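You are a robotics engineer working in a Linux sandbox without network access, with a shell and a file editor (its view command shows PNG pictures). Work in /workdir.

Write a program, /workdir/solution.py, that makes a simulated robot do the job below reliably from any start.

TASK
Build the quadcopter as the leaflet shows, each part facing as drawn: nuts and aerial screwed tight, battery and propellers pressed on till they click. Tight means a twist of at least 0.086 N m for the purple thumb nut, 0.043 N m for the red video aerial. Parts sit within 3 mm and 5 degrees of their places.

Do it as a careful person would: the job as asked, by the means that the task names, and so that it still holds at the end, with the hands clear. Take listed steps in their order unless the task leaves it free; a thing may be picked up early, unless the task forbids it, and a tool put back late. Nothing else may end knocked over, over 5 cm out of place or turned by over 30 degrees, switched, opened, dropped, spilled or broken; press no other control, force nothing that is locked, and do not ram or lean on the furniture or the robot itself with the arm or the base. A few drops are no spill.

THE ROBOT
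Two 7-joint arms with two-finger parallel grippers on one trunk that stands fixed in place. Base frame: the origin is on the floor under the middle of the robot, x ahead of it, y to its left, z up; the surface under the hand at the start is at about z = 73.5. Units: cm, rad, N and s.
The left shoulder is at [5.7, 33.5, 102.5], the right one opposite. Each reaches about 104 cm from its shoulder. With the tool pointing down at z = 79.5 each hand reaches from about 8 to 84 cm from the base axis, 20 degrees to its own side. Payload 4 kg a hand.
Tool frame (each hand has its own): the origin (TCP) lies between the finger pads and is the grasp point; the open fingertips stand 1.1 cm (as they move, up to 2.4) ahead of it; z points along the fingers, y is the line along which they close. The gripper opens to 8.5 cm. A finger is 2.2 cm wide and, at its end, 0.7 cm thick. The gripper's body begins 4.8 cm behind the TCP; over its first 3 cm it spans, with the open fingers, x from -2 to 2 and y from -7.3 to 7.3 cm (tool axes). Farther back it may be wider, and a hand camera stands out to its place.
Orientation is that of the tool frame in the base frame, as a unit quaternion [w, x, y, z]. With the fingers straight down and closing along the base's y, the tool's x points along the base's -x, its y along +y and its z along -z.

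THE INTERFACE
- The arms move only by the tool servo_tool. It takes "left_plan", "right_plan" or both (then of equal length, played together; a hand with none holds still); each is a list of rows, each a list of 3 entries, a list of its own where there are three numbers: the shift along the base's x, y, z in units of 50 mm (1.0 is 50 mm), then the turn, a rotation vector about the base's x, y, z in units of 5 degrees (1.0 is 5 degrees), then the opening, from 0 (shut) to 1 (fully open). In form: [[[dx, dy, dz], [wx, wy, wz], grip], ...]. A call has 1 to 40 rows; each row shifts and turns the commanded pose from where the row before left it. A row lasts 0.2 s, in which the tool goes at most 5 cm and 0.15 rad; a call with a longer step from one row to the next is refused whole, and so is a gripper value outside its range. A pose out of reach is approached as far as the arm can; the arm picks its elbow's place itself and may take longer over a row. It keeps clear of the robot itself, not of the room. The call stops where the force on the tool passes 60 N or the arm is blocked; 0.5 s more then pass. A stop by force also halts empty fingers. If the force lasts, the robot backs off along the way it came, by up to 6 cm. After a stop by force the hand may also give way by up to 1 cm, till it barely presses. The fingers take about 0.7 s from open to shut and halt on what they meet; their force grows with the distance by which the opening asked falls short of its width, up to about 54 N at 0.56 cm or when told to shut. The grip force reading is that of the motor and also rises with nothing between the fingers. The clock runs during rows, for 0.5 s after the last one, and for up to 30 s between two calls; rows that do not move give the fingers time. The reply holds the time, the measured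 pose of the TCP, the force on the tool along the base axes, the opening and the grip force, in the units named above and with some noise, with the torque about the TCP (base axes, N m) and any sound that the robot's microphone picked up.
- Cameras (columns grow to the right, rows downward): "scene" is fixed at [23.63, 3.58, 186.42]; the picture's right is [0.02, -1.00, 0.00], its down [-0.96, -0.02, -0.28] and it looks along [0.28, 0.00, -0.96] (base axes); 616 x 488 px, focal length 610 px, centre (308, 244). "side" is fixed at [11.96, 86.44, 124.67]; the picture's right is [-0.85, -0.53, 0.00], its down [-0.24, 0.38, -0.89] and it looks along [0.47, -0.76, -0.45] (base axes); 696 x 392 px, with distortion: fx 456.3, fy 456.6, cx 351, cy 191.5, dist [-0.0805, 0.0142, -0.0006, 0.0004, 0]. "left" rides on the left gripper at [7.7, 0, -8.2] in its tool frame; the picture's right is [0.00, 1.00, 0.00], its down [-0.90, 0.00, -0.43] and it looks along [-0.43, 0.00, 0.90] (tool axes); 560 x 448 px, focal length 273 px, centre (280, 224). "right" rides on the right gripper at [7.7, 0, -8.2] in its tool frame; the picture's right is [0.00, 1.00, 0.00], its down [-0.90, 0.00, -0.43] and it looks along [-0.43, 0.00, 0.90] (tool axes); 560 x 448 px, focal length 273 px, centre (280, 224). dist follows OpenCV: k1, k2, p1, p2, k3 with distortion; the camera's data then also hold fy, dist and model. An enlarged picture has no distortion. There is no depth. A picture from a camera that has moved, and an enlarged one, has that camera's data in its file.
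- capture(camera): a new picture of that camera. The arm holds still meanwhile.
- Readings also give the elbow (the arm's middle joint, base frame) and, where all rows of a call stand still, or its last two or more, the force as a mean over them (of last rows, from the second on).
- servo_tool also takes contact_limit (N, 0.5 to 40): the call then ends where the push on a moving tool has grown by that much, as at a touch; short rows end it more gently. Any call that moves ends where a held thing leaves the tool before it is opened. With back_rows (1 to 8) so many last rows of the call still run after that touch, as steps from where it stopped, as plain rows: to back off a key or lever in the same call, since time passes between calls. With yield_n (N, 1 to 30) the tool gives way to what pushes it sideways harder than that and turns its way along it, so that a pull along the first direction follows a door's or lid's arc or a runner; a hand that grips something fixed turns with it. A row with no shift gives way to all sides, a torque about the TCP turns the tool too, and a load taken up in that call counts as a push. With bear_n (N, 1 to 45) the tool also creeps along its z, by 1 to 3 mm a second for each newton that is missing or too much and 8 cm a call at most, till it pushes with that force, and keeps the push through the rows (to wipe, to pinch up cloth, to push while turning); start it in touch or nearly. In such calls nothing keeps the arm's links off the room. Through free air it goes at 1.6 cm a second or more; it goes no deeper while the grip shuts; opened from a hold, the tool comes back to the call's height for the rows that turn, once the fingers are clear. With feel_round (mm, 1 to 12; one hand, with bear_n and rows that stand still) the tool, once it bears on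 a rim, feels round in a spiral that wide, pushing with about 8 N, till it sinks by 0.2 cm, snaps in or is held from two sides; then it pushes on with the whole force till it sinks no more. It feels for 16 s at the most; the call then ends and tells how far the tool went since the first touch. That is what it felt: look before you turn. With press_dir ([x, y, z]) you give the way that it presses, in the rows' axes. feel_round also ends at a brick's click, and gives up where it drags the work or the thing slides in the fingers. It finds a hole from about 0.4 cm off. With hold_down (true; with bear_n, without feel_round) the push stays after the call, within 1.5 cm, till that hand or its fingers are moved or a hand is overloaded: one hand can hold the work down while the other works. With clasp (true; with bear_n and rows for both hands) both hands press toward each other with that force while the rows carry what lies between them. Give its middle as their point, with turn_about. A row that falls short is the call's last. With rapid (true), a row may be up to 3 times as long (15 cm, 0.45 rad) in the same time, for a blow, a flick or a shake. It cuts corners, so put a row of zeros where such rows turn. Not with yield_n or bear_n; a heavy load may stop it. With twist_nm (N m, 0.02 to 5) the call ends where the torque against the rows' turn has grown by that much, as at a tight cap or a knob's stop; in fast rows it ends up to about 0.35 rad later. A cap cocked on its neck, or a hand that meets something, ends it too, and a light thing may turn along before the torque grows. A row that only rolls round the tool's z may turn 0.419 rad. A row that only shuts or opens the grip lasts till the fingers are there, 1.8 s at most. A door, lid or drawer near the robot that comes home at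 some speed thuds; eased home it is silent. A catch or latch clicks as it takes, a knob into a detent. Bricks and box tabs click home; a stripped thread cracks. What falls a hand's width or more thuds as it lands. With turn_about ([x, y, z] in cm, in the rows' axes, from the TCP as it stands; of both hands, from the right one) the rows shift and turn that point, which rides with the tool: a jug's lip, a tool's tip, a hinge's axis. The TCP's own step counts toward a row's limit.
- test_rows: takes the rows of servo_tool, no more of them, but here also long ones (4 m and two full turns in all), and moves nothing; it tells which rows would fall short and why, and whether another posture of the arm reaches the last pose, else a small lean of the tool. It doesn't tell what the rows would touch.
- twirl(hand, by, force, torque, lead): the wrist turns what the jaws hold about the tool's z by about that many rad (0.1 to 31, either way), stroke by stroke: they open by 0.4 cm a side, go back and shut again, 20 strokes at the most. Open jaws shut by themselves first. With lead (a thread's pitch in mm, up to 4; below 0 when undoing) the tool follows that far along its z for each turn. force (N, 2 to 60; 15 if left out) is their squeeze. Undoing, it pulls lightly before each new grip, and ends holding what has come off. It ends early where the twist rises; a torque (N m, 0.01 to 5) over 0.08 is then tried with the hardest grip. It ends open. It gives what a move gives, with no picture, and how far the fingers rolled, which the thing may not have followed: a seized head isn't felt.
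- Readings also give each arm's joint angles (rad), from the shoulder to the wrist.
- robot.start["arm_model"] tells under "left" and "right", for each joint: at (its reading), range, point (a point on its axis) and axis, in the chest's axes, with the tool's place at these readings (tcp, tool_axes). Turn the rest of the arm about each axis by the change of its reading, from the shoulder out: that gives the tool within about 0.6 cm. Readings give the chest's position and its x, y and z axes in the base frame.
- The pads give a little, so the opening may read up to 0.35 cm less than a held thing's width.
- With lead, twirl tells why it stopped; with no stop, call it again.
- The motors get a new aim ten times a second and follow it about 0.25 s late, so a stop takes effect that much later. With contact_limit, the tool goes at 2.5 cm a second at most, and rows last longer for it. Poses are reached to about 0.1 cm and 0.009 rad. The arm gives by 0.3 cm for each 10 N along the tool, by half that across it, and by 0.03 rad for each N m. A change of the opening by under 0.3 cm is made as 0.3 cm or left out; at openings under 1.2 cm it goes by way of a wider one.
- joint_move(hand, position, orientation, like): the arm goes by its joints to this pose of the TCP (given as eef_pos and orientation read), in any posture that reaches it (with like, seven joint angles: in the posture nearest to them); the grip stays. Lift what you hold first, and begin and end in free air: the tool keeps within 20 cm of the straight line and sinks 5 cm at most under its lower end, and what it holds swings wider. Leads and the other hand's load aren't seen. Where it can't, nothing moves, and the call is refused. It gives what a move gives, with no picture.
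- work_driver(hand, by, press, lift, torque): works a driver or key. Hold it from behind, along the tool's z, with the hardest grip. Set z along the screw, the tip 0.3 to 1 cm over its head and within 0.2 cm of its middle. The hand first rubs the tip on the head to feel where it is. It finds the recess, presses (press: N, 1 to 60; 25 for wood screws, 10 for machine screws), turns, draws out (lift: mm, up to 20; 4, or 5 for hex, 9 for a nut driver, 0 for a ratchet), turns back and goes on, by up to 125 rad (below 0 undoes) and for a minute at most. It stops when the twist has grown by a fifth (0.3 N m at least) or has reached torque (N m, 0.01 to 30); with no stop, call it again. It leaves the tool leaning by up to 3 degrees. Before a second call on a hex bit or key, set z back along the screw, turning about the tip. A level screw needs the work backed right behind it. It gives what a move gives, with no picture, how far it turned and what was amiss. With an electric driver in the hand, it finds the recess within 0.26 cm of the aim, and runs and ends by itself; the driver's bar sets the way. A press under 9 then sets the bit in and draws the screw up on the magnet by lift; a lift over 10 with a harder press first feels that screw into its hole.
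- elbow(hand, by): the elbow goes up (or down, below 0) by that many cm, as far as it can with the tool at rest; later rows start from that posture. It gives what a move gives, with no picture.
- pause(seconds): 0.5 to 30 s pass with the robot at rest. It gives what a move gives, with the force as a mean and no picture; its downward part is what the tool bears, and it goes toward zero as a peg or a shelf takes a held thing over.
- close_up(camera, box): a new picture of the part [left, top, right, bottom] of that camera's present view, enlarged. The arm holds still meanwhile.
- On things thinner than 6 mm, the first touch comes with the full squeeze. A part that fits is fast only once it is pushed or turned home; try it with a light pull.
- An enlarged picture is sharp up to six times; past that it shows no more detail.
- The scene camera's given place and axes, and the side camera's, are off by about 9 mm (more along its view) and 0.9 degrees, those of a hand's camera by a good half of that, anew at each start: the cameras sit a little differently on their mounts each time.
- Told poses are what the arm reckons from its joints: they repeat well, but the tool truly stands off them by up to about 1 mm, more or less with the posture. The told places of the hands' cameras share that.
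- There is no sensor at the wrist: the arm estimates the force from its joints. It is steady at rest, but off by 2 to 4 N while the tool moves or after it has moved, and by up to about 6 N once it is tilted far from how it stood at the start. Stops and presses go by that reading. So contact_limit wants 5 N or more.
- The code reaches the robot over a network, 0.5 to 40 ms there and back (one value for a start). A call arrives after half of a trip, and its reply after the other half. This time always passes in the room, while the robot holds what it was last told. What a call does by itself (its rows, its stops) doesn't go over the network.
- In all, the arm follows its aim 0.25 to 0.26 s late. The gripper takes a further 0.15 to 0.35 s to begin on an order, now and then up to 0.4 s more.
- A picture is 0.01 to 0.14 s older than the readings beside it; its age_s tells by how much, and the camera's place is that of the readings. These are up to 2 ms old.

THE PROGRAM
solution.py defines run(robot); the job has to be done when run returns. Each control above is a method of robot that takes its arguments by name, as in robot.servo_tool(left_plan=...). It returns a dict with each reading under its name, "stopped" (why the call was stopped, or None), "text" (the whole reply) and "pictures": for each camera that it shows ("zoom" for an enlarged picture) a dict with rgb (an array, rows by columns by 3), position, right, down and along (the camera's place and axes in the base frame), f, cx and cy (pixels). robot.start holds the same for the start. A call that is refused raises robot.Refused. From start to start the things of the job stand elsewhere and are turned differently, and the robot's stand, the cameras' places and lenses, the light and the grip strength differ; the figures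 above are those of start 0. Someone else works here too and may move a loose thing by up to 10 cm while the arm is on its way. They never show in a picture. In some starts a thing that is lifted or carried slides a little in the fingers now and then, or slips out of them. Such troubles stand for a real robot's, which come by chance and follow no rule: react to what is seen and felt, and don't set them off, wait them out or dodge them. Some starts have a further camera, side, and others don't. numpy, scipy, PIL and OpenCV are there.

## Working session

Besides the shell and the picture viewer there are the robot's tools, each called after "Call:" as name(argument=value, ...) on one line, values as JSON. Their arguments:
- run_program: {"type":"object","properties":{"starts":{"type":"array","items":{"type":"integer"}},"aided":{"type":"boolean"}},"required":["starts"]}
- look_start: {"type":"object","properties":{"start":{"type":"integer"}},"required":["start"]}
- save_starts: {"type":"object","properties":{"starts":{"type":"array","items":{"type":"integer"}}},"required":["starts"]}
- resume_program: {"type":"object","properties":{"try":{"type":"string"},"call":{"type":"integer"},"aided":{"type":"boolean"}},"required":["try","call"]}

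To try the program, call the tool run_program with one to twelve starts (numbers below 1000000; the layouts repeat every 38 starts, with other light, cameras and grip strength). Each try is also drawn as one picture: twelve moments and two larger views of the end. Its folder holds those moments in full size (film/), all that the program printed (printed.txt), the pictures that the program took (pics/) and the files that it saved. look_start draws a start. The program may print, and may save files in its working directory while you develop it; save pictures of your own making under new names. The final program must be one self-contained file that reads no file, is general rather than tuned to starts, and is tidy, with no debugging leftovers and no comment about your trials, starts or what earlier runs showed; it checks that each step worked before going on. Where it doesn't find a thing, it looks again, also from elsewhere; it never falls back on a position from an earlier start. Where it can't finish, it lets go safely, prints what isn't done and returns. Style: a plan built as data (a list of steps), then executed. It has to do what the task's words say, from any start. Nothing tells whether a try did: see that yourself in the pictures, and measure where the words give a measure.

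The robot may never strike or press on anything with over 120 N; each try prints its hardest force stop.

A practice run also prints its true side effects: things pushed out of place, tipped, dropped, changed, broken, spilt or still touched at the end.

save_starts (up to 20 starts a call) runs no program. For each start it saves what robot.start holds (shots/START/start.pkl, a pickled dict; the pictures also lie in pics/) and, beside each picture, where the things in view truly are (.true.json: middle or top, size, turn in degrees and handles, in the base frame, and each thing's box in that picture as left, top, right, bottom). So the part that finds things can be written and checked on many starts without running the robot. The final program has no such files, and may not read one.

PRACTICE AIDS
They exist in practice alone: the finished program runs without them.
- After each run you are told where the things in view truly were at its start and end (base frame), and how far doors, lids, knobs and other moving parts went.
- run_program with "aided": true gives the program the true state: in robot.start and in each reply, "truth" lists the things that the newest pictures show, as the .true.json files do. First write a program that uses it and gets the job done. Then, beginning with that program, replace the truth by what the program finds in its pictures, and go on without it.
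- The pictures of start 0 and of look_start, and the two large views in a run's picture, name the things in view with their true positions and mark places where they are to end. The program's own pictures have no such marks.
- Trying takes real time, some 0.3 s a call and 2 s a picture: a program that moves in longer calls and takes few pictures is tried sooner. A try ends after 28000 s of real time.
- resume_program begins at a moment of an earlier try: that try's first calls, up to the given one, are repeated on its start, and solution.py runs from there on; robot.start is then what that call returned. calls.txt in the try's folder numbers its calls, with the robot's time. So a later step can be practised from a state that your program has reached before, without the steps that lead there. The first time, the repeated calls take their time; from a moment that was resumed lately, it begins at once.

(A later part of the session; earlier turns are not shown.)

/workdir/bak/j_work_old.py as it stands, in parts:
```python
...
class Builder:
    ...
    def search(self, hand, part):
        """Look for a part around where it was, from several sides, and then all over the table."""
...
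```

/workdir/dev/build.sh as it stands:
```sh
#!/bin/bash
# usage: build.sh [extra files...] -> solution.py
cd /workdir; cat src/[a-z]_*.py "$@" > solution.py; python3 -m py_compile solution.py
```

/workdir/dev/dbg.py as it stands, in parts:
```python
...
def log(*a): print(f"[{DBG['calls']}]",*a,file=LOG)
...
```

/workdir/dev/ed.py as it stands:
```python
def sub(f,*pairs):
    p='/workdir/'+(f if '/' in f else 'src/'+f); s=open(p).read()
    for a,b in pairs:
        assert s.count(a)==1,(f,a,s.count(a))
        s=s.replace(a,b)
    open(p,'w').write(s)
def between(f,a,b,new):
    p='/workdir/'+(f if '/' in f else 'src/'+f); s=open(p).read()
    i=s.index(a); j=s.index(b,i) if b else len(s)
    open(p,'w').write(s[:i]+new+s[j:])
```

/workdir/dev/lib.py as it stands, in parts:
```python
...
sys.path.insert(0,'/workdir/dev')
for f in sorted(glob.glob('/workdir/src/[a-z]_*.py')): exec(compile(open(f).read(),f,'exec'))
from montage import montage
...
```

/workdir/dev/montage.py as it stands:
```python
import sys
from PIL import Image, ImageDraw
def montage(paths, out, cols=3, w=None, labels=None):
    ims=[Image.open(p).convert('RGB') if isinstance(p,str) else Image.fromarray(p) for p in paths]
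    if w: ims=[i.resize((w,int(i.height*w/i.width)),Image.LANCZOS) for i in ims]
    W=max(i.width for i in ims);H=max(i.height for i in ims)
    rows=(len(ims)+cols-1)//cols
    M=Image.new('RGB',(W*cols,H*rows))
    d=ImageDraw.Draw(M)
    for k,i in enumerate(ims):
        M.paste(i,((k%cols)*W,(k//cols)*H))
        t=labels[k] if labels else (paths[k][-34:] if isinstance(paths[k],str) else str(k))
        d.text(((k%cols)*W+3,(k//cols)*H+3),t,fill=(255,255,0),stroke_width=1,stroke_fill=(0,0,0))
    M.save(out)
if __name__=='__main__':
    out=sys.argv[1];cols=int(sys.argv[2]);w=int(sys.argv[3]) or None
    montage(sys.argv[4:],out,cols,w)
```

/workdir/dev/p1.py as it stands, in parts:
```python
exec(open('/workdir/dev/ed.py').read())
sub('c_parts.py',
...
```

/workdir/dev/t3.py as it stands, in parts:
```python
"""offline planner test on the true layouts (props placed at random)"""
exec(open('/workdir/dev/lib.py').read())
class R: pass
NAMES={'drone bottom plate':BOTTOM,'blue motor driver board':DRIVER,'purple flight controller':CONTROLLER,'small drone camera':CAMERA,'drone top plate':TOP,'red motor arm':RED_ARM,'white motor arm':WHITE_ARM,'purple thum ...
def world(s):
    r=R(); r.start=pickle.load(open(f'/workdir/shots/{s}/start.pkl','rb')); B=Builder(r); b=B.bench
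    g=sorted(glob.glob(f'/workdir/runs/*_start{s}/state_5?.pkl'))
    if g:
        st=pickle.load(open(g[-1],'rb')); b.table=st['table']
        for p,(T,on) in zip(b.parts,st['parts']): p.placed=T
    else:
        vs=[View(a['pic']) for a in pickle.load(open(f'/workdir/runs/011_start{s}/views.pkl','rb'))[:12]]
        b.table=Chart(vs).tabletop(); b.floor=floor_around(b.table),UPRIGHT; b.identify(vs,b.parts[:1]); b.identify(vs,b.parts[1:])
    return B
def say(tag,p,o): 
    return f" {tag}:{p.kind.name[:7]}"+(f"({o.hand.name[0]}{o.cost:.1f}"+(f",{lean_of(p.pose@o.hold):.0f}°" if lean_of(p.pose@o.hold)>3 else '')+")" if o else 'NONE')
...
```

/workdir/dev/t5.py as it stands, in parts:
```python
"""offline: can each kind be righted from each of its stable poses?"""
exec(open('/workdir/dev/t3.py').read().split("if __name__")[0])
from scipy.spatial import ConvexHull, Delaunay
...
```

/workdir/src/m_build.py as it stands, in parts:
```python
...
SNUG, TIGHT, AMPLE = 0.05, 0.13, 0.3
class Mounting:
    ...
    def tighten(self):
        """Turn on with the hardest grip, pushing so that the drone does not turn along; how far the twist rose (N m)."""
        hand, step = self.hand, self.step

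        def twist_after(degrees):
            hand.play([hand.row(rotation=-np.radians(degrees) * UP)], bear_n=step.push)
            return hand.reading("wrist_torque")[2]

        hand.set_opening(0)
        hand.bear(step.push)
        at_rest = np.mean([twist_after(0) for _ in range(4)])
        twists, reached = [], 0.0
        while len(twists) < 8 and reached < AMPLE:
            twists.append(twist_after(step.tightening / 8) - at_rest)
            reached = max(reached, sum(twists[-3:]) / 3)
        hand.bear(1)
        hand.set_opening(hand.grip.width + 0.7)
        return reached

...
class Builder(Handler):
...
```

```bash
cd /workdir && ls bak | tail -3; cat dev/snap.sh; python3 - <<'E'
s=open('/workdir/dev/lib.py').read()
s=s.replace("glob.glob('/workdir/src/[a-z]_*.py')","glob.glob(os.environ.get('SRC','/workdir/src')+'/[a-z]_*.py')")
open('/workdir/dev/lib.py','w').write(s)
s=open('/workdir/dev/t3.py').read()
a=s.index('def world(s):'); b=s.index('def say(')
s=s[:a]+'''def world(s):
    g=sorted(f for f in glob.glob('/workdir/runs/0[2-9]*_start*/state_[4-9]?.pkl') if int(f.split('start')[1].split('/')[0])%38==s)
    d=os.path.dirname(g[-1]); st=pickle.load(open(min(f for f in g if f.startswith(d+'/')),'rb'))
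    r=R(); r.start={**pickle.load(open('/workdir/shots/0/start.pkl','rb')),**st['start']}; B=Builder(r); b=B.bench
    b.table=st['table']
    for p,(T,on) in zip(b.parts,st['parts']): p.placed=T
    return B
'''+s[b:]
open('/workdir/dev/t3.py','w').write(s)
E
ls bak/*ctx8b* | head -3
```

```text
30_0953_ctx8a.tgz
30_1219_ctx8b.tgz
j_work_old.py
#!/bin/bash
cd /workdir; tar czf bak/$(date +%d_%H%M)_$1.tgz src dev/*.py dev/*.sh NOTES.md
bak/30_1219_ctx8b.tgz
```

```bash
cd /workdir && mkdir -p /tmp/old && tar xzf bak/30_1219_ctx8b.tgz -C /tmp/old && (SRC=/tmp/old/src python3 dev/t3.py $(seq 0 27) > /tmp/t3_before.txt 2>&1 &  python3 dev/t3.py $(seq 0 27) > /tmp/t3_after.txt 2>&1; wait); python3 - <<'E'
import re
A=open('/tmp/t3_before.txt').read().split('\n'); B=open('/tmp/t3_after.txt').read().split('\n')
for a,b in zip(A,B):
    f=lambda s: re.findall(r'RELAY:aerial\S+|NONE|FAIL',s)
    g=lambda s: s.count('RELAY')
    print(a[:3],g(a),g(b),' '.join(f(a)).replace('RELAY:aerial',''),'|',' '.join(f(b)).replace('RELAY:aerial',''),b[-5:])
E
```

```text
0 p 4 4 (l1.6,35°) | (l1.6,35°) ) 7 s
1 p 4 4 (r1.7,24°) (l1.3,35°) | (r1.7,24°) (l1.3,35°) ) 5 s
2 p 5 5 (l2.7,35°) | (l2.8,35°)  11 s
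3 p 3 3 (l0.4,12°) (l1.3,35°) | (l0.4,12°) (l1.3,35°) ) 7 s
4 p 1 1 (l1.2,35°) | (l1.3,35°) ) 2 s
5 p 1 1 (l1.6,35°) | (l1.6,35°) ) 4 s
6 p 4 4 (l0.9,24°) (l1.4,35°) | (l0.9,24°) (l1.4,35°) ) 9 s
7 p 2 2 (l1.2,35°) | (l1.6,35°) ) 6 s
8 p 1 1 (l3.3,35°) | (l3.3,35°) ) 7 s
9 p 2 2  |  ) 7 s
10  2 2 (l1.6,35°) | (l1.6,35°) ) 8 s
11  1 1 (l1.6,35°) | (l1.9,35°) ) 2 s
12  1 1 (r1.9,35°) | (r2.0,35°) ) 5 s
13  1 1 (r1.2,35°) | (r1.2,35°) ) 4 s
14  1 1 (l1.2,35°) | (l1.2,35°) ) 6 s
15  12 12 (l1.9,24°) (r1.2,35°) | (l1.9,24°) (r1.2,45°)  10 s
16  2 2 (l0.2) (r1.5,35°) | (l0.2) (l1.4,35°) ) 6 s
17  4 4 (l1.2,35°) | (l1.2,35°)  10 s
18  3 3 (l1.0,24°) (l2.8,35°) | (l1.1,24°) (l1.4,35°)  13 s
19  8 8 (r1.2,45°) | (r1.2,35°) ) 8 s
20  3 3 (r1.3,35°) | (l1.6,35°) ) 3 s
21  3 3 (l0.1) (r1.2,35°) | (l0.1) (r1.2,35°) ) 5 s
22  7 7 NONE FAIL (r1.7,24°) (l1.2,35°) | NONE FAIL (r1.7,24°) (l1.2,35°)  13 s
23  2 2 (l1.6,35°) | (l1.6,35°) ) 4 s
24  4 4 (l1.6,35°) | (l1.6,35°) ) 3 s
25  9 9 (r1.1,35°) (l1.2,35°) | (r1.2,35°) (r1.2,35°) ) 9 s
26  1 1  |  ) 4 s
27  3 3 (l3.2,35°) | (l3.2,35°) ) 8 s
 0 0  |  
```

```bash
cd /workdir && (SRC=/tmp/old/src python3 dev/t5.py > /tmp/t5_before.txt 2>&1 &  python3 dev/t5.py > /tmp/t5_after.txt 2>&1; wait); for f in before after; do echo $f $(grep -c ' OK' /tmp/t5_$f.txt) $(wc -l < /tmp/t5_$f.txt) moves $(grep -o 'lean' /tmp/t5_$f.txt | wc -l); grep -v ' OK' /tmp/t5_$f.txt | cut -c1-220; done
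```

```text
Still running in the background as job /tmp/bash_jobs.1000/d0ecfbb3c02f (pid 14022).
```

```bash
cat /tmp/bash_jobs.1000/d0ecfbb3c02f/stdout
```

```text
before 87 87 moves 94
after 87 87 moves 99
```

```bash
cd /workdir && cat > dev/t17.py <<'E'
import glob,re,sys,numpy as np
rows=[]
for d in sorted(sum([glob.glob(f'/workdir/runs/{r}_*') for r in sys.argv[1:]],[])):
    cur=None; k=0; pend=None
    for l in open(d+'/log.txt'):
        m=re.search(r'> mount (.*?) real',l)
        if m: step=m.group(1).split()[-1]; k=0; tot=0
        m=re.search(r'fingers rolled: (\S+)',l)
        if m: tot+=float(m.group(1))
        m=re.search(r'< seated .*\[(.*?)\] tilt',l)
        if m: h=float(m.group(1).split(',')[2])
        m=re.search(r'measure_drone.*rot\[(.*?)\]',l)
        if m and pend is not None: pend.append(float(m.group(1).split(',')[2])); pend=None
        if '> tighten' in l: cur=[]; k+=1
        elif '< tighten' in l: pend=[step,d[-3:],k,h,tot,cur,float(l.split()[-1])]; rows.append(pend); cur=None
        elif cur is not None and 'bear_n' in l:
            cur.append((float(re.search(r' T(\S+)',l).group(1)),float(re.search(r' w(\S+)',l).group(1)),l.split()[1]))
for kind in ('nut','aerial'):
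    R=[r for r in rows if r[0]==kind and r[2]==1]
    print(kind,len(R),'rolled',np.percentile([r[4] for r in R],[0,5,50,95,100]).round(1),'drone turned',np.percentile([r[7] for r in R if len(r)>7],[0,5,50,95,100]).round(1))
for r in rows:
    if r[6]<0.2 or r[2]>1: print(r[0][:3],r[1],r[2],'h',r[3],round(r[4],1),r[5][0][2],[int(100*c[0]) for c in r[5][1:5]],[int(100*c[0]) for c in r[5][5:-1]],'w',min(c[1] for c in r[5]),max(c[1] for c in r[5]),r[6:])
E
python3 dev/t17.py 049; sed -n '/^class Step/,$p' src/g_kinds.py
```

```text
nut 48 rolled [36.6 36.9 37.2 37.9 38. ] drone turned [-3.7 -1.7 -0.6 -0.   0.1]
aerial 12 rolled [18.2 18.3 18.5 19.2 19.9] drone turned [-3.6 -3.5 -1.8 -0.2  0.4]
nut 133 1 h -0.02 37.1 l [12, 11, 13, 13] [3, 5, 11, 16, 23, 28, 25, 25] w 1.48 1.55 [0.138, -0.4]
aer 133 1 h 0.01 18.6 l [-2, -2, -2, -1] [2, 2, 0, -2, -9, 0, 12, 14] w 1.75 1.75 [0.104, -2.2]
aer 133 2 h 0.03 18.6 l [5, 5, 6, 5] [25, 34, 15, 14, 13, 19, 12, 15] w 1.75 1.75 [0.194, -1.3]
nut 135 1 h -0.05 37.3 l [-5, -5, -5, -5] [4, -5, -23, -14, 5, 10, 12, 21] w 1.48 1.6 [0.193, -0.6]
nut 136 1 h -0.0 37.2 r [8, 8, 8, 6] [2, 10, 15, 25, 28, 26, 26, 20] w 1.52 1.58 [0.195, -0.6]
nut 136 1 h -0.05 36.9 r [-4, -5, 5, -4] [-7, 0, 2, 13, 6, 10, 26, 16] w 1.49 1.58 [0.193, -2.0]
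aer 152 1 h 0.01 18.6 l [32, 30, 30, 30] [32, 30, 39, 41, 40, 42, 47, 50] w 1.76 1.76 [0.158, -1.5]
aer 153 1 h -0.02 18.3 l [-1, 1, 2, 2] [11, 4, -2, 6, 5, 15, 9, 16] w 1.75 1.75 [0.123, 0.4]
aer 153 2 h -0.03 18.3 l [1, 0, -1, 1] [25, 28, 31, 13, 14, 19, 17, 12] w 1.75 1.75 [0.281, -0.6]
nut 154 1 h 0.05 37.6 l [16, 16, 15, 16] [11, 12, 3, 4, 23, 20, 35, 20] w 1.48 1.55 [0.102, -0.1]
nut 154 2 h 0.04 37.6 l [21, 21, 21, 22] [33, 41, 40, 44, 23, 19, -1, 16] w 1.48 1.59 [0.204, 0.1]
nut 154 1 h -0.02 37.2 l [20, 21, 17, 18] [2, 20, 13, 21, 11, 5, -1, -18] w 1.52 1.59 [0.0, -0.8]
nut 154 2 h -0.06 37.2 l [-5, -4, -6, -3] [33, 37, 20] w 1.48 1.52 [0.345, -2.4]
class Step:
    """A part goes onto its seat, a pose on the host.

    It is free from lead cm above the seat, and slides down to stop cm above it. From there it
    is screwed or pressed home. Once snug, a screw is tightened by a turn under a push (N).
    """
    name: str
    kind: Kind
    host: str
    seat: np.ndarray
    lead: float
    stop: float = 0.0
    fastening: str = "none"
    tightening: float = 0.0
    push: float = 0.0


BASE = "bottom plate"
QUARTERS = {"front left": 45, "front right": -45, "rear left": 135, "rear right": -135}
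PLAN = [
    Step("driver board", DRIVER, BASE, shift(z=0.91), 2.5),
    Step("flight controller", CONTROLLER, BASE, shift(z=1.86), 1.55),
    Step("camera", CAMERA, BASE, shift(6.4, 0, 0.89), 0.75),
    *[Step(f"{quarter} arm", RED_ARM if "front" in quarter else WHITE_ARM, BASE,
           turn("z", angle) @ shift(STUD, 0, 0.04), 4.55) for quarter, angle in QUARTERS.items()],
    Step("top plate", TOP, BASE, shift(z=ROOF + 0.04), 1.55),
    *[Step(f"{quarter} nut", NUT, BASE, turn("z", angle) @ shift(STUD, 0, ROOF + 0.33), 1.25, 0.41, "screw", 56, 15)
      for quarter, angle in QUARTERS.items()],
    Step("aerial", AERIAL, "top plate", shift(-6.4, 0, 0.52), 0.7, 0.2, "screw", 16, 7),
    Step("battery", BATTERY, "top plate", shift(z=0.38), 0.9, 0.13, "press"),
    *[Step(f"{quarter} propeller", BLUE_PROPELLER if quarter in ("front left", "rear right") else YELLOW_PROPELLER,
           f"{quarter} arm", shift(MOTOR, 0, BELL + 0.07), 0.8, 0.14, "press") for quarter in QUARTERS],
]


def place_in_drone(step):
    """A step's seat in the frame of the bottom plate."""
    host = [other for other in PLAN if other.name == step.host]
    return place_in_drone(host[0]) @ step.seat if host else step.seat
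```

```bash
cd /workdir && cat >> dev/t17.py <<'E'
for kind in ('nut','aerial'):
    R=[r for r in rows if r[0]==kind and r[2]==1]
    print(kind,'steps',np.bincount([len(r[5])-6 for r in R]))
    for j in range(8):
        v=[r[5][5+j][0]-np.mean([c[0] for c in r[5][1:5]]) for r in R if len(r[5])-6>j]
        print('  ',j+1,len(v),np.percentile(v,[0,10,50,90,100]).round(2))
for r in rows:
    if len(r[5])-6<6 and r[2]==1: print(r[0][:3],r[1],r[2],'h',r[3],round(r[4],1),r[5][0][2],[int(100*c[0]) for c in r[5][1:5]],[int(100*c[0]) for c in r[5][5:-1]])
E
python3 dev/t17.py 049 | tail -n +16; grep -il crack runs/*/log.txt | head
```

```text
nut steps [ 0  0  0  1  3  3  4  6 31]
   1 48 [-0.18 -0.09  0.06  0.14  0.32]
   2 48 [-0.07 -0.03  0.07  0.24  0.36]
   3 48 [-0.18 -0.02  0.14  0.29  0.38]
   4 47 [-0.12  0.04  0.18  0.31  0.57]
   5 44 [-0.08  0.11  0.23  0.33  0.41]
   6 41 [-0.14  0.14  0.24  0.35  0.44]
   7 37 [-0.2   0.16  0.26  0.34  0.44]
   8 31 [-0.37  0.12  0.26  0.39  0.44]
aerial steps [0 0 0 1 0 1 1 1 8]
   1 12 [0.01 0.02 0.06 0.14 0.2 ]
   2 12 [-0.01  0.03  0.06  0.16  0.4 ]
   3 12 [-0.03  0.01  0.1   0.22  0.38]
   4 11 [-0.    0.02  0.1   0.24  0.36]
   5 11 [-0.07  0.04  0.13  0.38  0.53]
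   6 10 [0.02 0.11 0.21 0.34 0.4 ]
   7 9 [0.08 0.13 0.26 0.33 0.34]
   8 8 [0.15 0.16 0.2  0.32 0.34]
nut 153 1 h -0.01 37.3 l [-11, -9, -12, -15] [-10, 14, 26, 18]
nut 154 1 h -0.03 37.9 l [-12, -10, -11, -9] [21, 26, 19]
aer 154 1 h 0.02 18.4 l [-4, -6, -6, -5] [7, 35, 33]
nut 158 1 h -0.02 37.4 l [-15, -16, -16, -14] [-4, -15, 7, 15, 26]
nut 160 1 h -0.02 37.2 l [-16, -17, -14, -15] [-1, -3, 7, 42]
nut 160 1 h -0.04 38.0 l [13, 12, 7, 7] [20, 28, 36, 48, 38]
nut 163 1 h -0.02 37.2 l [-7, -5, -3, -8] [4, 24, 23, 33]
nut 166 1 h -0.04 37.5 l [-21, -20, -20, -22] [-12, -11, 10, 8, 20]
aer 166 1 h 0.03 18.6 l [-27, -27, -27, -27] [-26, -11, -14, 9, 26]
```

```bash
cd /workdir && python3 - <<'E'
exec(open('/workdir/dev/ed.py').read())
sub('m_build.py',('while len(twists) < 8 and reached < AMPLE:','while len(twists) < (8 if reached < AMPLE else 6):'))
E
dev/snap.sh ctx9a; dev/build.sh dev/dbg.py; awk 'length>130' src/*.py
```

```text
BOTTOM = Kind("bottom plate", bottom_plate(), [Grip((0, 0, 0.65), 6.6, ACROSS, 0.4), *spare_grips([-5.9, 6.1], 0.65, 4.2, ACROSS)])
```

Call:
run_program(starts=[155,157,159,161,162,167,168,170,173,176,177,179])

```text
start 155: the program ran to its end; ended at 1822 s after 698 calls; force stops 0; side effects: none; picture: runs/051_start155/film.png
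truly, at the start (base frame, cm): drone bottom plate middle [59.1, -7.6, 76.2], turned 92.0 degrees; blue motor driver board middle [72.6, -10.0, 74.1], turned 1.0 degrees; purple flight controller middle [47.3, 6.1, 74.1], turned -69.0 degrees; small drone camera middle [62.2, 15.0, 74.8], turned -176.0 degrees; drone top plate middle [55.3, 42.6, 74.1], turned -81.0 degrees; red motor arm middle [41.3, 18.2, 76.0], turned -5.0 degrees; red motor arm middle [61.4, 23.8, 76.0], turned 75.0 degrees; white motor arm middle [51.3, 15.9, 76.0], turned 94.0 degrees; white motor arm middle [68.2, 11.3, 76.0], turned 74.0 degrees; purple thumb nut middle [45.4, 33.0, 74.4], turned -74.0 degrees; purple thumb nut middle [43.7, 12.5, 74.4], turned 119.0 degrees; purple thumb nut middle [82.1, 19.2, 74.4], turned 68.0 degrees; purple thumb nut middle [75.0, 30.2, 74.4], turned -165.0 degrees; red video aerial middle [75.1, 37.3, 74.3], turned 143.0 degrees; grey flight battery middle [43.6, -11.3, 75.0], turned 83.0 degrees; yellow propeller middle [46.3, -27.4, 74.6], turned -69.0 degrees
truly, at the end (base frame, cm): drone bottom plate middle [51.3, -6.8, 76.2], turned 62.0 degrees; blue motor driver board middle [50.5, -6.4, 75.0], turned 62.0 degrees; purple flight controller middle [51.2, -6.8, 76.0], turned 62.0 degrees; small drone camera middle [57.4, -10.0, 75.7], turned 62.0 degrees; drone top plate middle [51.3, -6.8, 78.0], turned 62.0 degrees; red motor arm middle [59.8, -4.0, 76.0], turned 19.0 degrees; red motor arm middle [54.0, -15.3, 76.0], turned -71.0 degrees; white motor arm middle [48.4, 1.9, 76.0], turned 109.0 degrees; white motor arm middle [42.6, -9.5, 76.0], turned -160.0 degrees; purple thumb nut middle [55.8, -5.3, 78.6], turned -130.0 degrees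; purple thumb nut middle [52.6, -11.3, 78.6], turned 61.0 degrees; purple thumb nut middle [46.6, -8.2, 78.6], turned 30.0 degrees; purple thumb nut middle [49.8, -2.2, 78.6], turned 146.0 degrees; red video aerial middle [45.5, -3.7, 81.5], turned -169.0 degrees; grey flight battery middle [51.2, -6.7, 79.3], turned 62.0 degrees; yellow propeller middle [55.6, -20.0, 78.8], turned -71.0 degrees
The quadcopter is built.

start 157: the program ran to its end; ended at 1573 s after 567 calls; force stops 0; side effects: none; picture: runs/051_start157/film.png
truly, at the start (base frame, cm): drone bottom plate middle [49.9, -13.7, 76.2], turned 14.0 degrees; blue motor driver board middle [60.5, 9.2, 74.1], turned -14.0 degrees; purple flight controller middle [40.4, 16.3, 74.1], turned 49.0 degrees; small drone camera middle [36.6, -20.8, 74.8], turned 6.0 degrees; drone top plate middle [47.6, 37.9, 74.1], turned -53.0 degrees; red motor arm middle [37.5, 3.1, 76.0], turned 5.0 degrees; red motor arm middle [70.8, 7.6, 76.0], turned 179.0 degrees; white motor arm middle [51.0, 3.8, 76.0], turned -25.0 degrees; white motor arm middle [66.7, -4.7, 76.0], turned 95.0 degrees; purple thumb nut middle [64.0, 24.5, 74.4], turned 168.0 degrees; purple thumb nut middle [66.8, -13.3, 74.4], turned -42.0 degrees; purple thumb nut middle [45.6, 19.9, 74.4], turned -169.0 degrees; purple thumb nut middle [52.0, 12.3, 74.4], turned -157.0 degrees; red video aerial middle [32.7, 15.1, 74.3], turned -46.0 degrees; grey flight battery middle [68.0, -32.8, 75.0], turned 19.0 degrees; yellow propeller middle [41.0, -32.7, 74.6], turned -55.0 degrees
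truly, at the end (base frame, cm): drone bottom plate middle [49.9, -7.1, 76.2], turned -3.0 degrees; blue motor driver board middle [50.0, -6.2, 75.0], turned -3.0 degrees; purple flight controller middle [49.9, -7.0, 76.0], turned -3.0 degrees; small drone camera middle [49.6, -14.0, 75.7], turned -3.0 degrees; drone top plate middle [49.9, -7.1, 78.0], turned -3.0 degrees; red motor arm middle [56.0, -13.6, 76.0], turned -46.0 degrees; red motor arm middle [43.3, -13.1, 76.0], turned -136.0 degrees; white motor arm middle [56.6, -0.9, 76.0], turned 44.0 degrees; white motor arm middle [43.8, -0.4, 76.0], turned 134.0 degrees; purple thumb nut middle [53.5, -3.8, 78.6], turned 120.0 degrees; purple thumb nut middle [46.7, -3.4, 78.6], turned -75.0 degrees; purple thumb nut middle [53.1, -10.6, 78.6], turned 130.0 degrees; purple thumb nut middle [46.4, -10.2, 78.6], turned 170.0 degrees; red video aerial middle [50.3, -0.6, 81.5], turned -91.0 degrees; grey flight battery middle [49.9, -7.0, 79.3], turned -3.0 degrees; yellow propeller middle [59.4, 0.0, 78.8], turned -76.0 degrees
The quadcopter is built.

start 159: the program ran to its end; ended at 1847 s after 710 calls; force stops 0; side effects: none; picture: runs/051_start159/film.png
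truly, at the start (base frame, cm): drone bottom plate middle [55.1, 4.1, 76.2], turned -87.0 degrees; blue motor driver board middle [45.1, 16.6, 74.1], turned -120.0 degrees; purple flight controller middle [70.1, 6.5, 74.1], turned 44.0 degrees; small drone camera middle [39.5, 25.7, 74.8], turned -97.0 degrees; drone top plate middle [43.0, 51.4, 74.1], turned 176.0 degrees; red motor arm middle [54.7, 51.0, 76.0], turned 67.0 degrees; red motor arm middle [67.2, 17.8, 76.0], turned 96.0 degrees; white motor arm middle [41.6, 35.9, 76.0], turned -127.0 degrees; white motor arm middle [83.0, 24.9, 76.0], turned 140.0 degrees; purple thumb nut middle [57.5, 30.6, 74.4], turned -59.0 degrees; purple thumb nut middle [67.4, 52.5, 74.4], turned 127.0 degrees; purple thumb nut middle [49.0, 30.8, 74.4], turned 59.0 degrees; purple thumb nut middle [69.5, 44.2, 74.4], turned 113.0 degrees; red video aerial middle [57.3, 18.7, 74.3], turned -142.0 degrees; grey flight battery middle [63.5, -24.6, 75.0], turned -62.0 degrees; yellow propeller middle [39.9, -13.9, 74.6], turned 162.0 degrees
truly, at the end (base frame, cm): drone bottom plate middle [51.0, 2.8, 76.2], turned -90.0 degrees; blue motor driver board middle [51.9, 2.7, 75.0], turned -90.0 degrees; purple flight controller middle [51.1, 2.7, 76.0], turned -90.0 degrees; small drone camera middle [44.1, 2.7, 75.7], turned -90.0 degrees; drone top plate middle [51.0, 2.8, 78.0], turned -90.0 degrees; red motor arm middle [44.6, 9.0, 76.0], turned 137.0 degrees; red motor arm middle [44.8, -3.7, 76.0], turned -134.0 degrees; white motor arm middle [57.6, -3.5, 76.0], turned -43.0 degrees; white motor arm middle [57.4, 9.3, 76.0], turned 48.0 degrees; purple thumb nut middle [47.7, 6.1, 78.6], turned -102.0 degrees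; purple thumb nut middle [54.5, -0.6, 78.6], turned 96.0 degrees; purple thumb nut middle [47.7, -0.6, 78.6], turned 25.0 degrees; purple thumb nut middle [54.5, 6.2, 78.6], turned 87.0 degrees; red video aerial middle [57.5, 2.8, 81.5], turned 47.0 degrees; grey flight battery middle [51.1, 2.8, 79.3], turned -90.0 degrees; yellow propeller middle [41.0, 12.4, 78.8], turned 138.0 degrees
The quadcopter is built.

start 161: the program ran to its end; ended at 1616 s after 565 calls; force stops 0; side effects: none; picture: runs/051_start161/film.png
truly, at the start (base frame, cm): drone bottom plate middle [46.1, -6.7, 76.2], turned 92.0 degrees; blue motor driver board middle [57.3, 12.3, 74.1], turned -93.0 degrees; purple flight controller middle [52.6, -17.5, 74.1], turned -55.0 degrees; small drone camera middle [69.2, -18.5, 74.8], turned 170.0 degrees; drone top plate middle [39.4, 44.3, 74.1], turned 12.0 degrees; red motor arm middle [80.1, 26.6, 76.0], turned 60.0 degrees; red motor arm middle [65.5, 10.0, 76.0], turned 103.0 degrees; white motor arm middle [60.1, 22.4, 76.0], turned -90.0 degrees; white motor arm middle [40.5, 19.8, 76.0], turned -121.0 degrees; purple thumb nut middle [54.5, 24.9, 74.4], turned 77.0 degrees; purple thumb nut middle [59.8, 45.6, 74.4], turned -111.0 degrees; purple thumb nut middle [61.9, 33.7, 74.4], turned -124.0 degrees; purple thumb nut middle [51.3, 16.0, 74.4], turned 160.0 degrees; red video aerial middle [49.9, 3.4, 74.3], turned -52.0 degrees; grey flight battery middle [62.5, -10.5, 75.0], turned 32.0 degrees; yellow propeller middle [41.3, -32.5, 74.6], turned -57.0 degrees
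truly, at the end (base frame, cm): drone bottom plate middle [48.2, -6.0, 76.2], turned 56.0 degrees; blue motor driver board middle [47.3, -5.4, 75.0], turned 56.0 degrees; purple flight controller middle [48.0, -5.9, 76.0], turned 56.0 degrees; small drone camera middle [53.8, -9.8, 75.7], turned 57.0 degrees; drone top plate middle [48.2, -6.0, 78.0], turned 56.0 degrees; red motor arm middle [49.8, -14.7, 76.0], turned -77.0 degrees; red motor arm middle [56.9, -4.1, 76.0], turned 13.0 degrees; white motor arm middle [39.2, -7.7, 76.0], turned -168.0 degrees; white motor arm middle [46.3, 3.0, 76.0], turned 102.0 degrees; purple thumb nut middle [52.8, -5.0, 78.6], turned 36.0 degrees; purple thumb nut middle [47.1, -1.2, 78.6], turned -142.0 degrees; purple thumb nut middle [48.9, -10.6, 78.6], turned -172.0 degrees; purple thumb nut middle [43.3, -6.8, 78.6], turned 110.0 degrees; red video aerial middle [42.7, -2.3, 81.5], turned 94.0 degrees; grey flight battery middle [48.0, -5.9, 79.3], turned 56.0 degrees; yellow propeller middle [51.0, -19.6, 78.8], turned -78.0 degrees
The quadcopter is built.

start 162: the program ran to its end; ended at 1960 s after 756 calls; force stops 0; side effects: none; picture: runs/051_start162/film.png
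truly, at the start (base frame, cm): drone bottom plate middle [55.3, 5.1, 76.2], turned 179.0 degrees; blue motor driver board middle [43.1, -0.7, 74.1], turned -16.0 degrees; purple flight controller middle [35.7, 2.3, 74.1], turned 160.0 degrees; small drone camera middle [40.8, -7.5, 74.8], turned -157.0 degrees; drone top plate middle [46.7, 40.9, 74.1], turned -93.0 degrees; red motor arm middle [41.1, 17.0, 76.0], turned -149.0 degrees; red motor arm middle [60.1, 42.1, 76.0], turned -110.0 degrees; white motor arm middle [69.2, 6.6, 76.0], turned -72.0 degrees; white motor arm middle [58.1, 28.9, 76.0], turned -128.0 degrees; purple thumb nut middle [68.2, 47.3, 74.4], turned -126.0 degrees; purple thumb nut middle [60.0, 17.4, 74.4], turned 116.0 degrees; purple thumb nut middle [44.1, 56.6, 74.4], turned 87.0 degrees; purple thumb nut middle [80.9, 34.6, 74.4], turned -107.0 degrees; red video aerial middle [35.5, 38.0, 74.3], turned 3.0 degrees; grey flight battery middle [72.4, -7.7, 75.0], turned -162.0 degrees; yellow propeller middle [42.8, -23.9, 74.6], turned -90.0 degrees
truly, at the end (base frame, cm): drone bottom plate middle [52.0, 4.6, 76.2], turned -174.0 degrees; blue motor driver board middle [52.1, 3.7, 75.0], turned -173.0 degrees; purple flight controller middle [52.1, 4.5, 76.0], turned -173.0 degrees; small drone camera middle [51.3, 11.4, 75.7], turned -173.0 degrees; drone top plate middle [52.0, 4.6, 78.0], turned -173.0 degrees; red motor arm middle [44.9, 10.0, 76.0], turned 144.0 degrees; red motor arm middle [57.6, 11.6, 76.0], turned 54.0 degrees; white motor arm middle [59.2, -1.0, 76.0], turned -36.0 degrees; white motor arm middle [46.5, -2.7, 76.0], turned -126.0 degrees; purple thumb nut middle [49.1, 0.7, 78.6], turned -155.0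 degrees; purple thumb nut middle [55.0, 8.2, 78.6], turned 54.0 degrees; purple thumb nut middle [48.3, 7.5, 78.6], turned 31.0 degrees; purple thumb nut middle [55.8, 1.5, 78.6], turned 73.0 degrees; red video aerial middle [52.8, -1.9, 81.5], turned -52.0 degrees; grey flight battery middle [52.0, 4.5, 79.3], turned -173.0 degrees; yellow propeller middle [60.2, 13.0, 78.8], turned -66.0 degrees
The quadcopter is built.

start 167: the program ran to its end; ended at 2031 s after 799 calls; force stops 0; side effects: none; picture: runs/051_start167/film.png
truly, at the start (base frame, cm): drone bottom plate middle [69.1, 9.1, 76.2], turned -96.0 degrees; blue motor driver board middle [55.6, 8.6, 74.1], turned 149.0 degrees; purple flight controller middle [45.2, 2.9, 74.1], turned 91.0 degrees; small drone camera middle [65.3, -13.2, 74.8], turned 94.0 degrees; drone top plate middle [52.6, 41.1, 74.1], turned 153.0 degrees; red motor arm middle [60.4, 26.7, 76.0], turned -25.0 degrees; red motor arm middle [75.0, 51.6, 76.0], turned 34.0 degrees; white motor arm middle [55.2, -6.5, 76.0], turned -15.0 degrees; white motor arm middle [79.9, 35.0, 76.0], turned -161.0 degrees; purple thumb nut middle [47.7, 13.9, 74.4], turned -55.0 degrees; purple thumb nut middle [55.6, 1.0, 74.4], turned 144.0 degrees; purple thumb nut middle [62.4, 19.8, 74.4], turned -146.0 degrees; purple thumb nut middle [69.2, 18.6, 74.4], turned 48.0 degrees; red video aerial middle [86.9, 30.6, 74.3], turned 0.0 degrees; grey flight battery middle [76.5, -6.2, 75.0], turned 115.0 degrees; yellow propeller middle [53.0, -27.1, 74.6], turned -135.0 degrees
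truly, at the end (base frame, cm): drone bottom plate middle [60.3, -24.7, 76.2], turned -128.0 degrees; blue motor driver board middle [61.0, -25.3, 75.0], turned -128.0 degrees; purple flight controller middle [60.4, -24.8, 76.0], turned -128.0 degrees; small drone camera middle [54.8, -20.5, 75.7], turned -128.0 degrees; drone top plate middle [60.3, -24.7, 78.0], turned -128.0 degrees; red motor arm middle [51.4, -26.0, 76.0], turned -171.0 degrees; red motor arm middle [59.2, -15.8, 76.0], turned 98.0 degrees; white motor arm middle [61.6, -33.7, 76.0], turned -81.0 degrees; white motor arm middle [69.4, -23.5, 76.0], turned 9.0 degrees; purple thumb nut middle [59.8, -20.0, 78.6], turned -117.0 degrees; purple thumb nut middle [55.6, -25.3, 78.6], turned 75.0 degrees; purple thumb nut middle [65.2, -24.2, 78.6], turned 133.0 degrees; purple thumb nut middle [61.0, -29.5, 78.6], turned -13.0 degrees; red video aerial middle [65.4, -28.7, 81.5], turned -89.0 degrees; grey flight battery middle [60.4, -24.8, 79.3], turned -128.0 degrees; yellow propeller middle [62.4, -38.6, 78.8], turned -81.0 degrees
The quadcopter is built.

start 168: the program ran to its end; ended at 1122 s after 513 calls; force stops 0; side effects: none; picture: runs/051_start168/film.png
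truly, at the start (base frame, cm): drone bottom plate middle [54.3, -5.0, 76.2], turned -90.0 degrees; blue motor driver board middle [65.1, 8.7, 74.1], turned -74.0 degrees; purple flight controller middle [56.6, 20.6, 74.1], turned 161.0 degrees; small drone camera middle [35.7, -16.9, 74.8], turned -162.0 degrees; drone top plate middle [45.9, 41.9, 74.1], turned 70.0 degrees; red motor arm middle [41.7, -5.4, 76.0], turned 94.0 degrees; red motor arm middle [72.6, -1.6, 76.0], turned -122.0 degrees; white motor arm middle [49.0, 9.1, 76.0], turned -11.0 degrees; white motor arm middle [56.3, 29.9, 76.0], turned -3.0 degrees; purple thumb nut middle [37.8, 22.5, 74.4], turned 157.0 degrees; purple thumb nut middle [39.7, 12.9, 74.4], turned 111.0 degrees; purple thumb nut middle [42.4, 2.4, 74.4], turned 39.0 degrees; purple thumb nut middle [54.9, 3.7, 74.4], turned -82.0 degrees; red video aerial middle [71.9, 25.8, 74.3], turned -174.0 degrees; grey flight battery middle [69.9, -13.4, 75.0], turned 153.0 degrees; yellow propeller middle [40.8, -28.8, 74.6], turned -59.0 degrees
truly, at the end (base frame, cm): drone bottom plate middle [54.3, -5.0, 76.2], turned -90.0 degrees; blue motor driver board middle [65.1, 8.7, 74.1], turned -74.0 degrees; purple flight controller middle [56.6, 20.6, 74.1], turned 161.0 degrees; small drone camera middle [35.7, -16.9, 74.8], turned -162.0 degrees; drone top plate middle [45.9, 41.9, 74.1], turned 70.0 degrees; red motor arm middle [36.7, -1.9, 76.0], turned 89.0 degrees; red motor arm middle [72.6, -1.6, 76.0], turned -122.0 degrees; white motor arm middle [49.0, 9.1, 76.0], turned -11.0 degrees; white motor arm middle [56.3, 29.9, 76.0], turned -3.0 degrees; purple thumb nut middle [37.8, 22.5, 74.4], turned 157.0 degrees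; purple thumb nut middle [39.7, 12.9, 74.4], turned 111.0 degrees; purple thumb nut middle [42.4, 2.5, 74.4], turned 38.0 degrees; purple thumb nut middle [54.9, 3.7, 74.4], turned -82.0 degrees; red video aerial middle [71.9, 25.8, 74.3], turned -174.0 degrees; grey flight battery middle [69.9, -13.4, 75.0], turned 153.0 degrees; yellow propeller middle [40.8, -28.8, 74.6], turned -59.0 degrees
Not done: clearing a place to build, mounting the driver board, mounting the flight controller, mounting the camera, mounting the front left arm, mounting the front right arm, mounting the rear left arm, mounting the rear right arm, mounting the top plate, mounting the front left nut, mounting the front right nut, mounting the rear left nut, mounting the rear right nut, mounting the aerial, mounting the battery, mounting the front left propeller, mounting the front right propeller, mounting the rear left propeller, mounting the rear right propeller

start 170: the program ran to its end; ended at 1764 s after 676 calls; force stops 0; side effects: none; picture: runs/051_start170/film.png
truly, at the start (base frame, cm): drone bottom plate middle [61.6, 5.4, 76.2], turned -170.0 degrees; blue motor driver board middle [64.8, 24.2, 74.1], turned -169.0 degrees; purple flight controller middle [47.8, 18.8, 74.1], turned -107.0 degrees; small drone camera middle [41.8, -16.2, 74.8], turned 180.0 degrees; drone top plate middle [44.6, 45.2, 74.1], turned -125.0 degrees; red motor arm middle [49.9, 3.1, 76.0], turned -91.0 degrees; red motor arm middle [52.8, 28.3, 76.0], turned 44.0 degrees; white motor arm middle [61.1, 49.8, 76.0], turned -177.0 degrees; white motor arm middle [42.2, 8.1, 76.0], turned 77.0 degrees; purple thumb nut middle [57.3, 43.2, 74.4], turned -168.0 degrees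; purple thumb nut middle [76.9, 26.2, 74.4], turned -162.0 degrees; purple thumb nut middle [67.2, 18.2, 74.4], turned -120.0 degrees; purple thumb nut middle [72.8, 10.4, 74.4], turned -76.0 degrees; red video aerial middle [75.7, 0.1, 74.3], turned 27.0 degrees; grey flight battery middle [70.4, -27.0, 75.0], turned -60.0 degrees; yellow propeller middle [54.0, -14.4, 74.6], turned -174.0 degrees
truly, at the end (base frame, cm): drone bottom plate middle [52.5, -1.7, 76.2], turned 173.0 degrees; blue motor driver board middle [52.4, -2.7, 75.0], turned 173.0 degrees; purple flight controller middle [52.5, -1.8, 76.0], turned 173.0 degrees; small drone camera middle [53.4, 5.1, 75.7], turned 174.0 degrees; drone top plate middle [52.5, -1.7, 78.0], turned 173.0 degrees; red motor arm middle [59.5, 3.8, 76.0], turned 40.0 degrees; red motor arm middle [46.8, 5.2, 76.0], turned 131.0 degrees; white motor arm middle [45.5, -7.5, 76.0], turned -140.0 degrees; white motor arm middle [58.2, -8.9, 76.0], turned -50.0 degrees; purple thumb nut middle [49.5, 1.9, 78.6], turned 163.0 degrees; purple thumb nut middle [55.5, -5.6, 78.6], turned 166.0 degrees; purple thumb nut middle [56.3, 1.1, 78.6], turned -168.0 degrees; purple thumb nut middle [48.7, -4.8, 78.6], turned -115.0 degrees; red video aerial middle [51.7, -8.2, 81.5], turned -117.0 degrees; grey flight battery middle [52.5, -1.8, 79.3], turned 173.0 degrees; yellow propeller middle [60.7, 6.6, 78.8], turned 161.0 degrees
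The quadcopter is built.

start 173: the program ran to its end; ended at 1943 s after 751 calls; force stops 0; side effects: none; picture: runs/051_start173/film.png
truly, at the start (base frame, cm): drone bottom plate middle [57.2, -15.8, 76.2], turned 84.0 degrees; blue motor driver board middle [39.1, 1.2, 74.1], turned -111.0 degrees; purple flight controller middle [70.3, -6.3, 74.1], turned -158.0 degrees; small drone camera middle [36.7, -19.0, 74.8], turned -26.0 degrees; drone top plate middle [42.3, 34.8, 74.1], turned -166.0 degrees; red motor arm middle [55.4, -3.5, 76.0], turned -170.0 degrees; red motor arm middle [56.4, 27.2, 76.0], turned 106.0 degrees; white motor arm middle [52.6, 14.3, 76.0], turned -71.0 degrees; white motor arm middle [68.2, 6.3, 76.0], turned -132.0 degrees; purple thumb nut middle [76.4, 18.5, 74.4], turned -171.0 degrees; purple thumb nut middle [45.8, 21.3, 74.4], turned -168.0 degrees; purple thumb nut middle [63.4, 25.1, 74.4], turned -30.0 degrees; purple thumb nut middle [56.6, 41.1, 74.4], turned -151.0 degrees; red video aerial middle [69.9, 27.4, 74.3], turned -160.0 degrees; grey flight battery middle [67.1, -36.4, 75.0], turned 11.0 degrees; yellow propeller middle [41.8, -31.2, 74.6], turned -68.0 degrees
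truly, at the end (base frame, cm): drone bottom plate middle [50.4, -6.6, 76.2], turned 50.0 degrees; blue motor driver board middle [49.6, -6.0, 75.0], turned 50.0 degrees; purple flight controller middle [50.3, -6.5, 76.0], turned 50.0 degrees; small drone camera middle [55.7, -11.0, 75.7], turned 51.0 degrees; drone top plate middle [50.4, -6.6, 78.0], turned 50.0 degrees; red motor arm middle [51.3, -15.5, 76.0], turned -83.0 degrees; red motor arm middle [59.3, -5.7, 76.0], turned 5.0 degrees; white motor arm middle [49.4, 2.5, 76.0], turned 97.0 degrees; white motor arm middle [41.3, -7.5, 76.0], turned -172.0 degrees; purple thumb nut middle [45.5, -7.0, 78.6], turned 158.0 degrees; purple thumb nut middle [55.1, -6.1, 78.6], turned 160.0 degrees; purple thumb nut middle [49.9, -1.7, 78.6], turned -69.0 degrees; purple thumb nut middle [50.8, -11.3, 78.6], turned 173.0 degrees; red video aerial middle [45.4, -2.4, 81.5], turned 76.0 degrees; grey flight battery middle [50.3, -6.5, 79.3], turned 51.0 degrees; yellow propeller middle [50.3, 5.3, 78.8], turned -22.0 degrees
The quadcopter is built.

start 176: the program ran to its end; ended at 1643 s after 606 calls; force stops 0; side effects: none; picture: runs/051_start176/film.png
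truly, at the start (base frame, cm): drone bottom plate middle [67.3, 9.2, 76.2], turned 76.0 degrees; blue motor driver board middle [54.6, -2.5, 74.1], turned -88.0 degrees; purple flight controller middle [42.3, 6.3, 74.1], turned -147.0 degrees; small drone camera middle [48.9, 7.7, 74.8], turned -51.0 degrees; drone top plate middle [58.3, 57.1, 74.1], turned 32.0 degrees; red motor arm middle [41.2, 17.8, 76.0], turned 113.0 degrees; red motor arm middle [72.7, 23.4, 76.0], turned 123.0 degrees; white motor arm middle [44.2, 30.3, 76.0], turned -80.0 degrees; white motor arm middle [62.4, 26.8, 76.0], turned 60.0 degrees; purple thumb nut middle [45.6, 53.0, 74.4], turned -5.0 degrees; purple thumb nut middle [65.1, 42.5, 74.4], turned 88.0 degrees; purple thumb nut middle [55.6, 38.6, 74.4], turned 3.0 degrees; purple thumb nut middle [71.3, 54.1, 74.4], turned 40.0 degrees; red video aerial middle [38.5, 42.1, 74.3], turned 170.0 degrees; grey flight battery middle [75.7, -15.9, 75.0], turned -53.0 degrees; yellow propeller middle [45.6, -17.8, 74.6], turned -60.0 degrees
truly, at the end (base frame, cm): drone bottom plate middle [56.1, 9.9, 76.2], turned 60.0 degrees; blue motor driver board middle [55.2, 10.4, 75.0], turned 60.0 degrees; purple flight controller middle [55.9, 10.0, 76.0], turned 60.0 degrees; small drone camera middle [62.1, 6.5, 75.7], turned 61.0 degrees; drone top plate middle [56.1, 9.9, 78.0], turned 60.0 degrees; red motor arm middle [64.7, 12.4, 76.0], turned 15.0 degrees; red motor arm middle [58.3, 1.2, 76.0], turned -75.0 degrees; white motor arm middle [47.3, 7.4, 76.0], turned -163.0 degrees; white motor arm middle [53.5, 18.7, 76.0], turned 106.0 degrees; purple thumb nut middle [57.2, 5.3, 78.6], turned -57.0 degrees; purple thumb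 nut middle [54.7, 14.6, 78.6], turned 26.0 degrees; purple thumb nut middle [60.6, 11.2, 78.6], turned -30.0 degrees; purple thumb nut middle [51.3, 8.7, 78.6], turned -7.0 degrees; red video aerial middle [50.4, 13.1, 81.5], turned -82.0 degrees; grey flight battery middle [55.9, 10.0, 79.3], turned 60.0 degrees; yellow propeller middle [59.6, -3.6, 78.8], turned -75.0 degrees
The quadcopter is built.

start 177: the program ran to its end; ended at 1973 s after 771 calls; force stops 0; side effects: none; picture: runs/051_start177/film.png
truly, at the start (base frame, cm): drone bottom plate middle [67.8, -7.0, 76.2], turned -90.0 degrees; blue motor driver board middle [51.7, 11.5, 74.1], turned 90.0 degrees; purple flight controller middle [57.3, 4.6, 74.1], turned -174.0 degrees; small drone camera middle [54.6, -10.8, 74.8], turned 42.0 degrees; drone top plate middle [52.8, 37.8, 74.1], turned -172.0 degrees; red motor arm middle [47.5, 20.9, 76.0], turned 95.0 degrees; red motor arm middle [49.1, -3.8, 76.0], turned 171.0 degrees; white motor arm middle [59.3, 21.6, 76.0], turned 64.0 degrees; white motor arm middle [66.8, 13.2, 76.0], turned 81.0 degrees; purple thumb nut middle [67.4, 1.9, 74.4], turned 176.0 degrees; purple thumb nut middle [79.4, 15.2, 74.4], turned -85.0 degrees; purple thumb nut middle [75.5, 27.4, 74.4], turned -137.0 degrees; purple thumb nut middle [71.3, 39.9, 74.4], turned 36.0 degrees; red video aerial middle [75.8, 5.3, 74.3], turned 170.0 degrees; grey flight battery middle [50.1, -33.8, 75.0], turned 136.0 degrees; yellow propeller middle [55.0, -21.6, 74.6], turned -106.0 degrees
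truly, at the end (base frame, cm): drone bottom plate middle [60.0, -21.6, 76.2], turned -78.0 degrees; blue motor driver board middle [61.0, -21.4, 75.0], turned -78.0 degrees; purple flight controller middle [60.2, -21.6, 76.0], turned -78.0 degrees; small drone camera middle [53.3, -23.1, 75.7], turned -78.0 degrees; drone top plate middle [60.0, -21.6, 78.0], turned -78.0 degrees; red motor arm middle [52.5, -16.8, 76.0], turned 149.0 degrees; red motor arm middle [55.3, -29.2, 76.0], turned -122.0 degrees; white motor arm middle [67.9, -26.3, 76.0], turned -30.0 degrees; white motor arm middle [64.9, -13.9, 76.0], turned 60.0 degrees; purple thumb nut middle [57.6, -25.6, 78.6], turned 137.0 degrees; purple thumb nut middle [56.1, -19.0, 78.6], turned -131.0 degrees; purple thumb nut middle [64.2, -24.1, 78.6], turned -177.0 degrees; purple thumb nut middle [62.8, -17.5, 78.6], turned -1.0 degrees; red video aerial middle [66.4, -20.2, 81.5], turned -117.0 degrees; grey flight battery middle [60.2, -21.6, 79.3], turned -78.0 degrees; yellow propeller middle [72.1, -28.9, 78.8], turned -31.0 degrees
The quadcopter is built.

start 179: the program ran to its end; ended at 1770 s after 637 calls; force stops 0; side effects: none; picture: runs/051_start179/film.png
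truly, at the start (base frame, cm): drone bottom plate middle [58.7, 7.3, 76.2], turned 150.0 degrees; blue motor driver board middle [45.5, 15.5, 74.1], turned 8.0 degrees; purple flight controller middle [59.8, -10.0, 74.1], turned 169.0 degrees; small drone camera middle [33.6, -0.9, 74.8], turned -37.0 degrees; drone top plate middle [49.3, 42.6, 74.1], turned -78.0 degrees; red motor arm middle [33.7, 26.6, 76.0], turned -97.0 degrees; red motor arm middle [42.3, 1.6, 76.0], turned 79.0 degrees; white motor arm middle [50.4, 25.4, 76.0], turned -100.0 degrees; white motor arm middle [78.8, 29.7, 76.0], turned -9.0 degrees; purple thumb nut middle [33.2, 46.6, 74.4], turned -132.0 degrees; purple thumb nut middle [63.4, 21.5, 74.4], turned 160.0 degrees; purple thumb nut middle [36.9, 6.2, 74.4], turned -58.0 degrees; purple thumb nut middle [29.6, 18.3, 74.4], turned -136.0 degrees; red video aerial middle [54.0, 49.7, 74.3], turned 77.0 degrees; grey flight battery middle [63.9, -23.9, 75.0], turned -79.0 degrees; yellow propeller middle [36.8, -15.8, 74.6], turned -179.0 degrees
truly, at the end (base frame, cm): drone bottom plate middle [45.3, -14.3, 76.2], turned 90.0 degrees; blue motor driver board middle [44.3, -14.3, 75.0], turned 90.0 degrees; purple flight controller middle [45.1, -14.3, 76.0], turned 90.0 degrees; small drone camera middle [52.1, -14.3, 75.7], turned 91.0 degrees; drone top plate middle [45.3, -14.3, 78.0], turned 90.0 degrees; red motor arm middle [51.6, -20.7, 76.0], turned -44.0 degrees; red motor arm middle [51.4, -7.9, 76.0], turned 46.0 degrees; white motor arm middle [38.7, -8.0, 76.0], turned 136.0 degrees; white motor arm middle [38.8, -20.8, 76.0], turned -133.0 degrees; purple thumb nut middle [41.7, -17.7, 78.6], turned 176.0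 degrees; purple thumb nut middle [41.7, -10.9, 78.6], turned 123.0 degrees; purple thumb nut middle [48.5, -10.9, 78.6], turned -91.0 degrees; purple thumb nut middle [48.5, -17.7, 78.6], turned -177.0 degrees; red video aerial middle [38.7, -14.3, 81.5], turned -67.0 degrees; grey flight battery middle [45.1, -14.3, 79.3], turned 90.0 degrees; yellow propeller middle [52.6, -23.5, 78.8], turned -164.0 degrees
The quadcopter is built.
```

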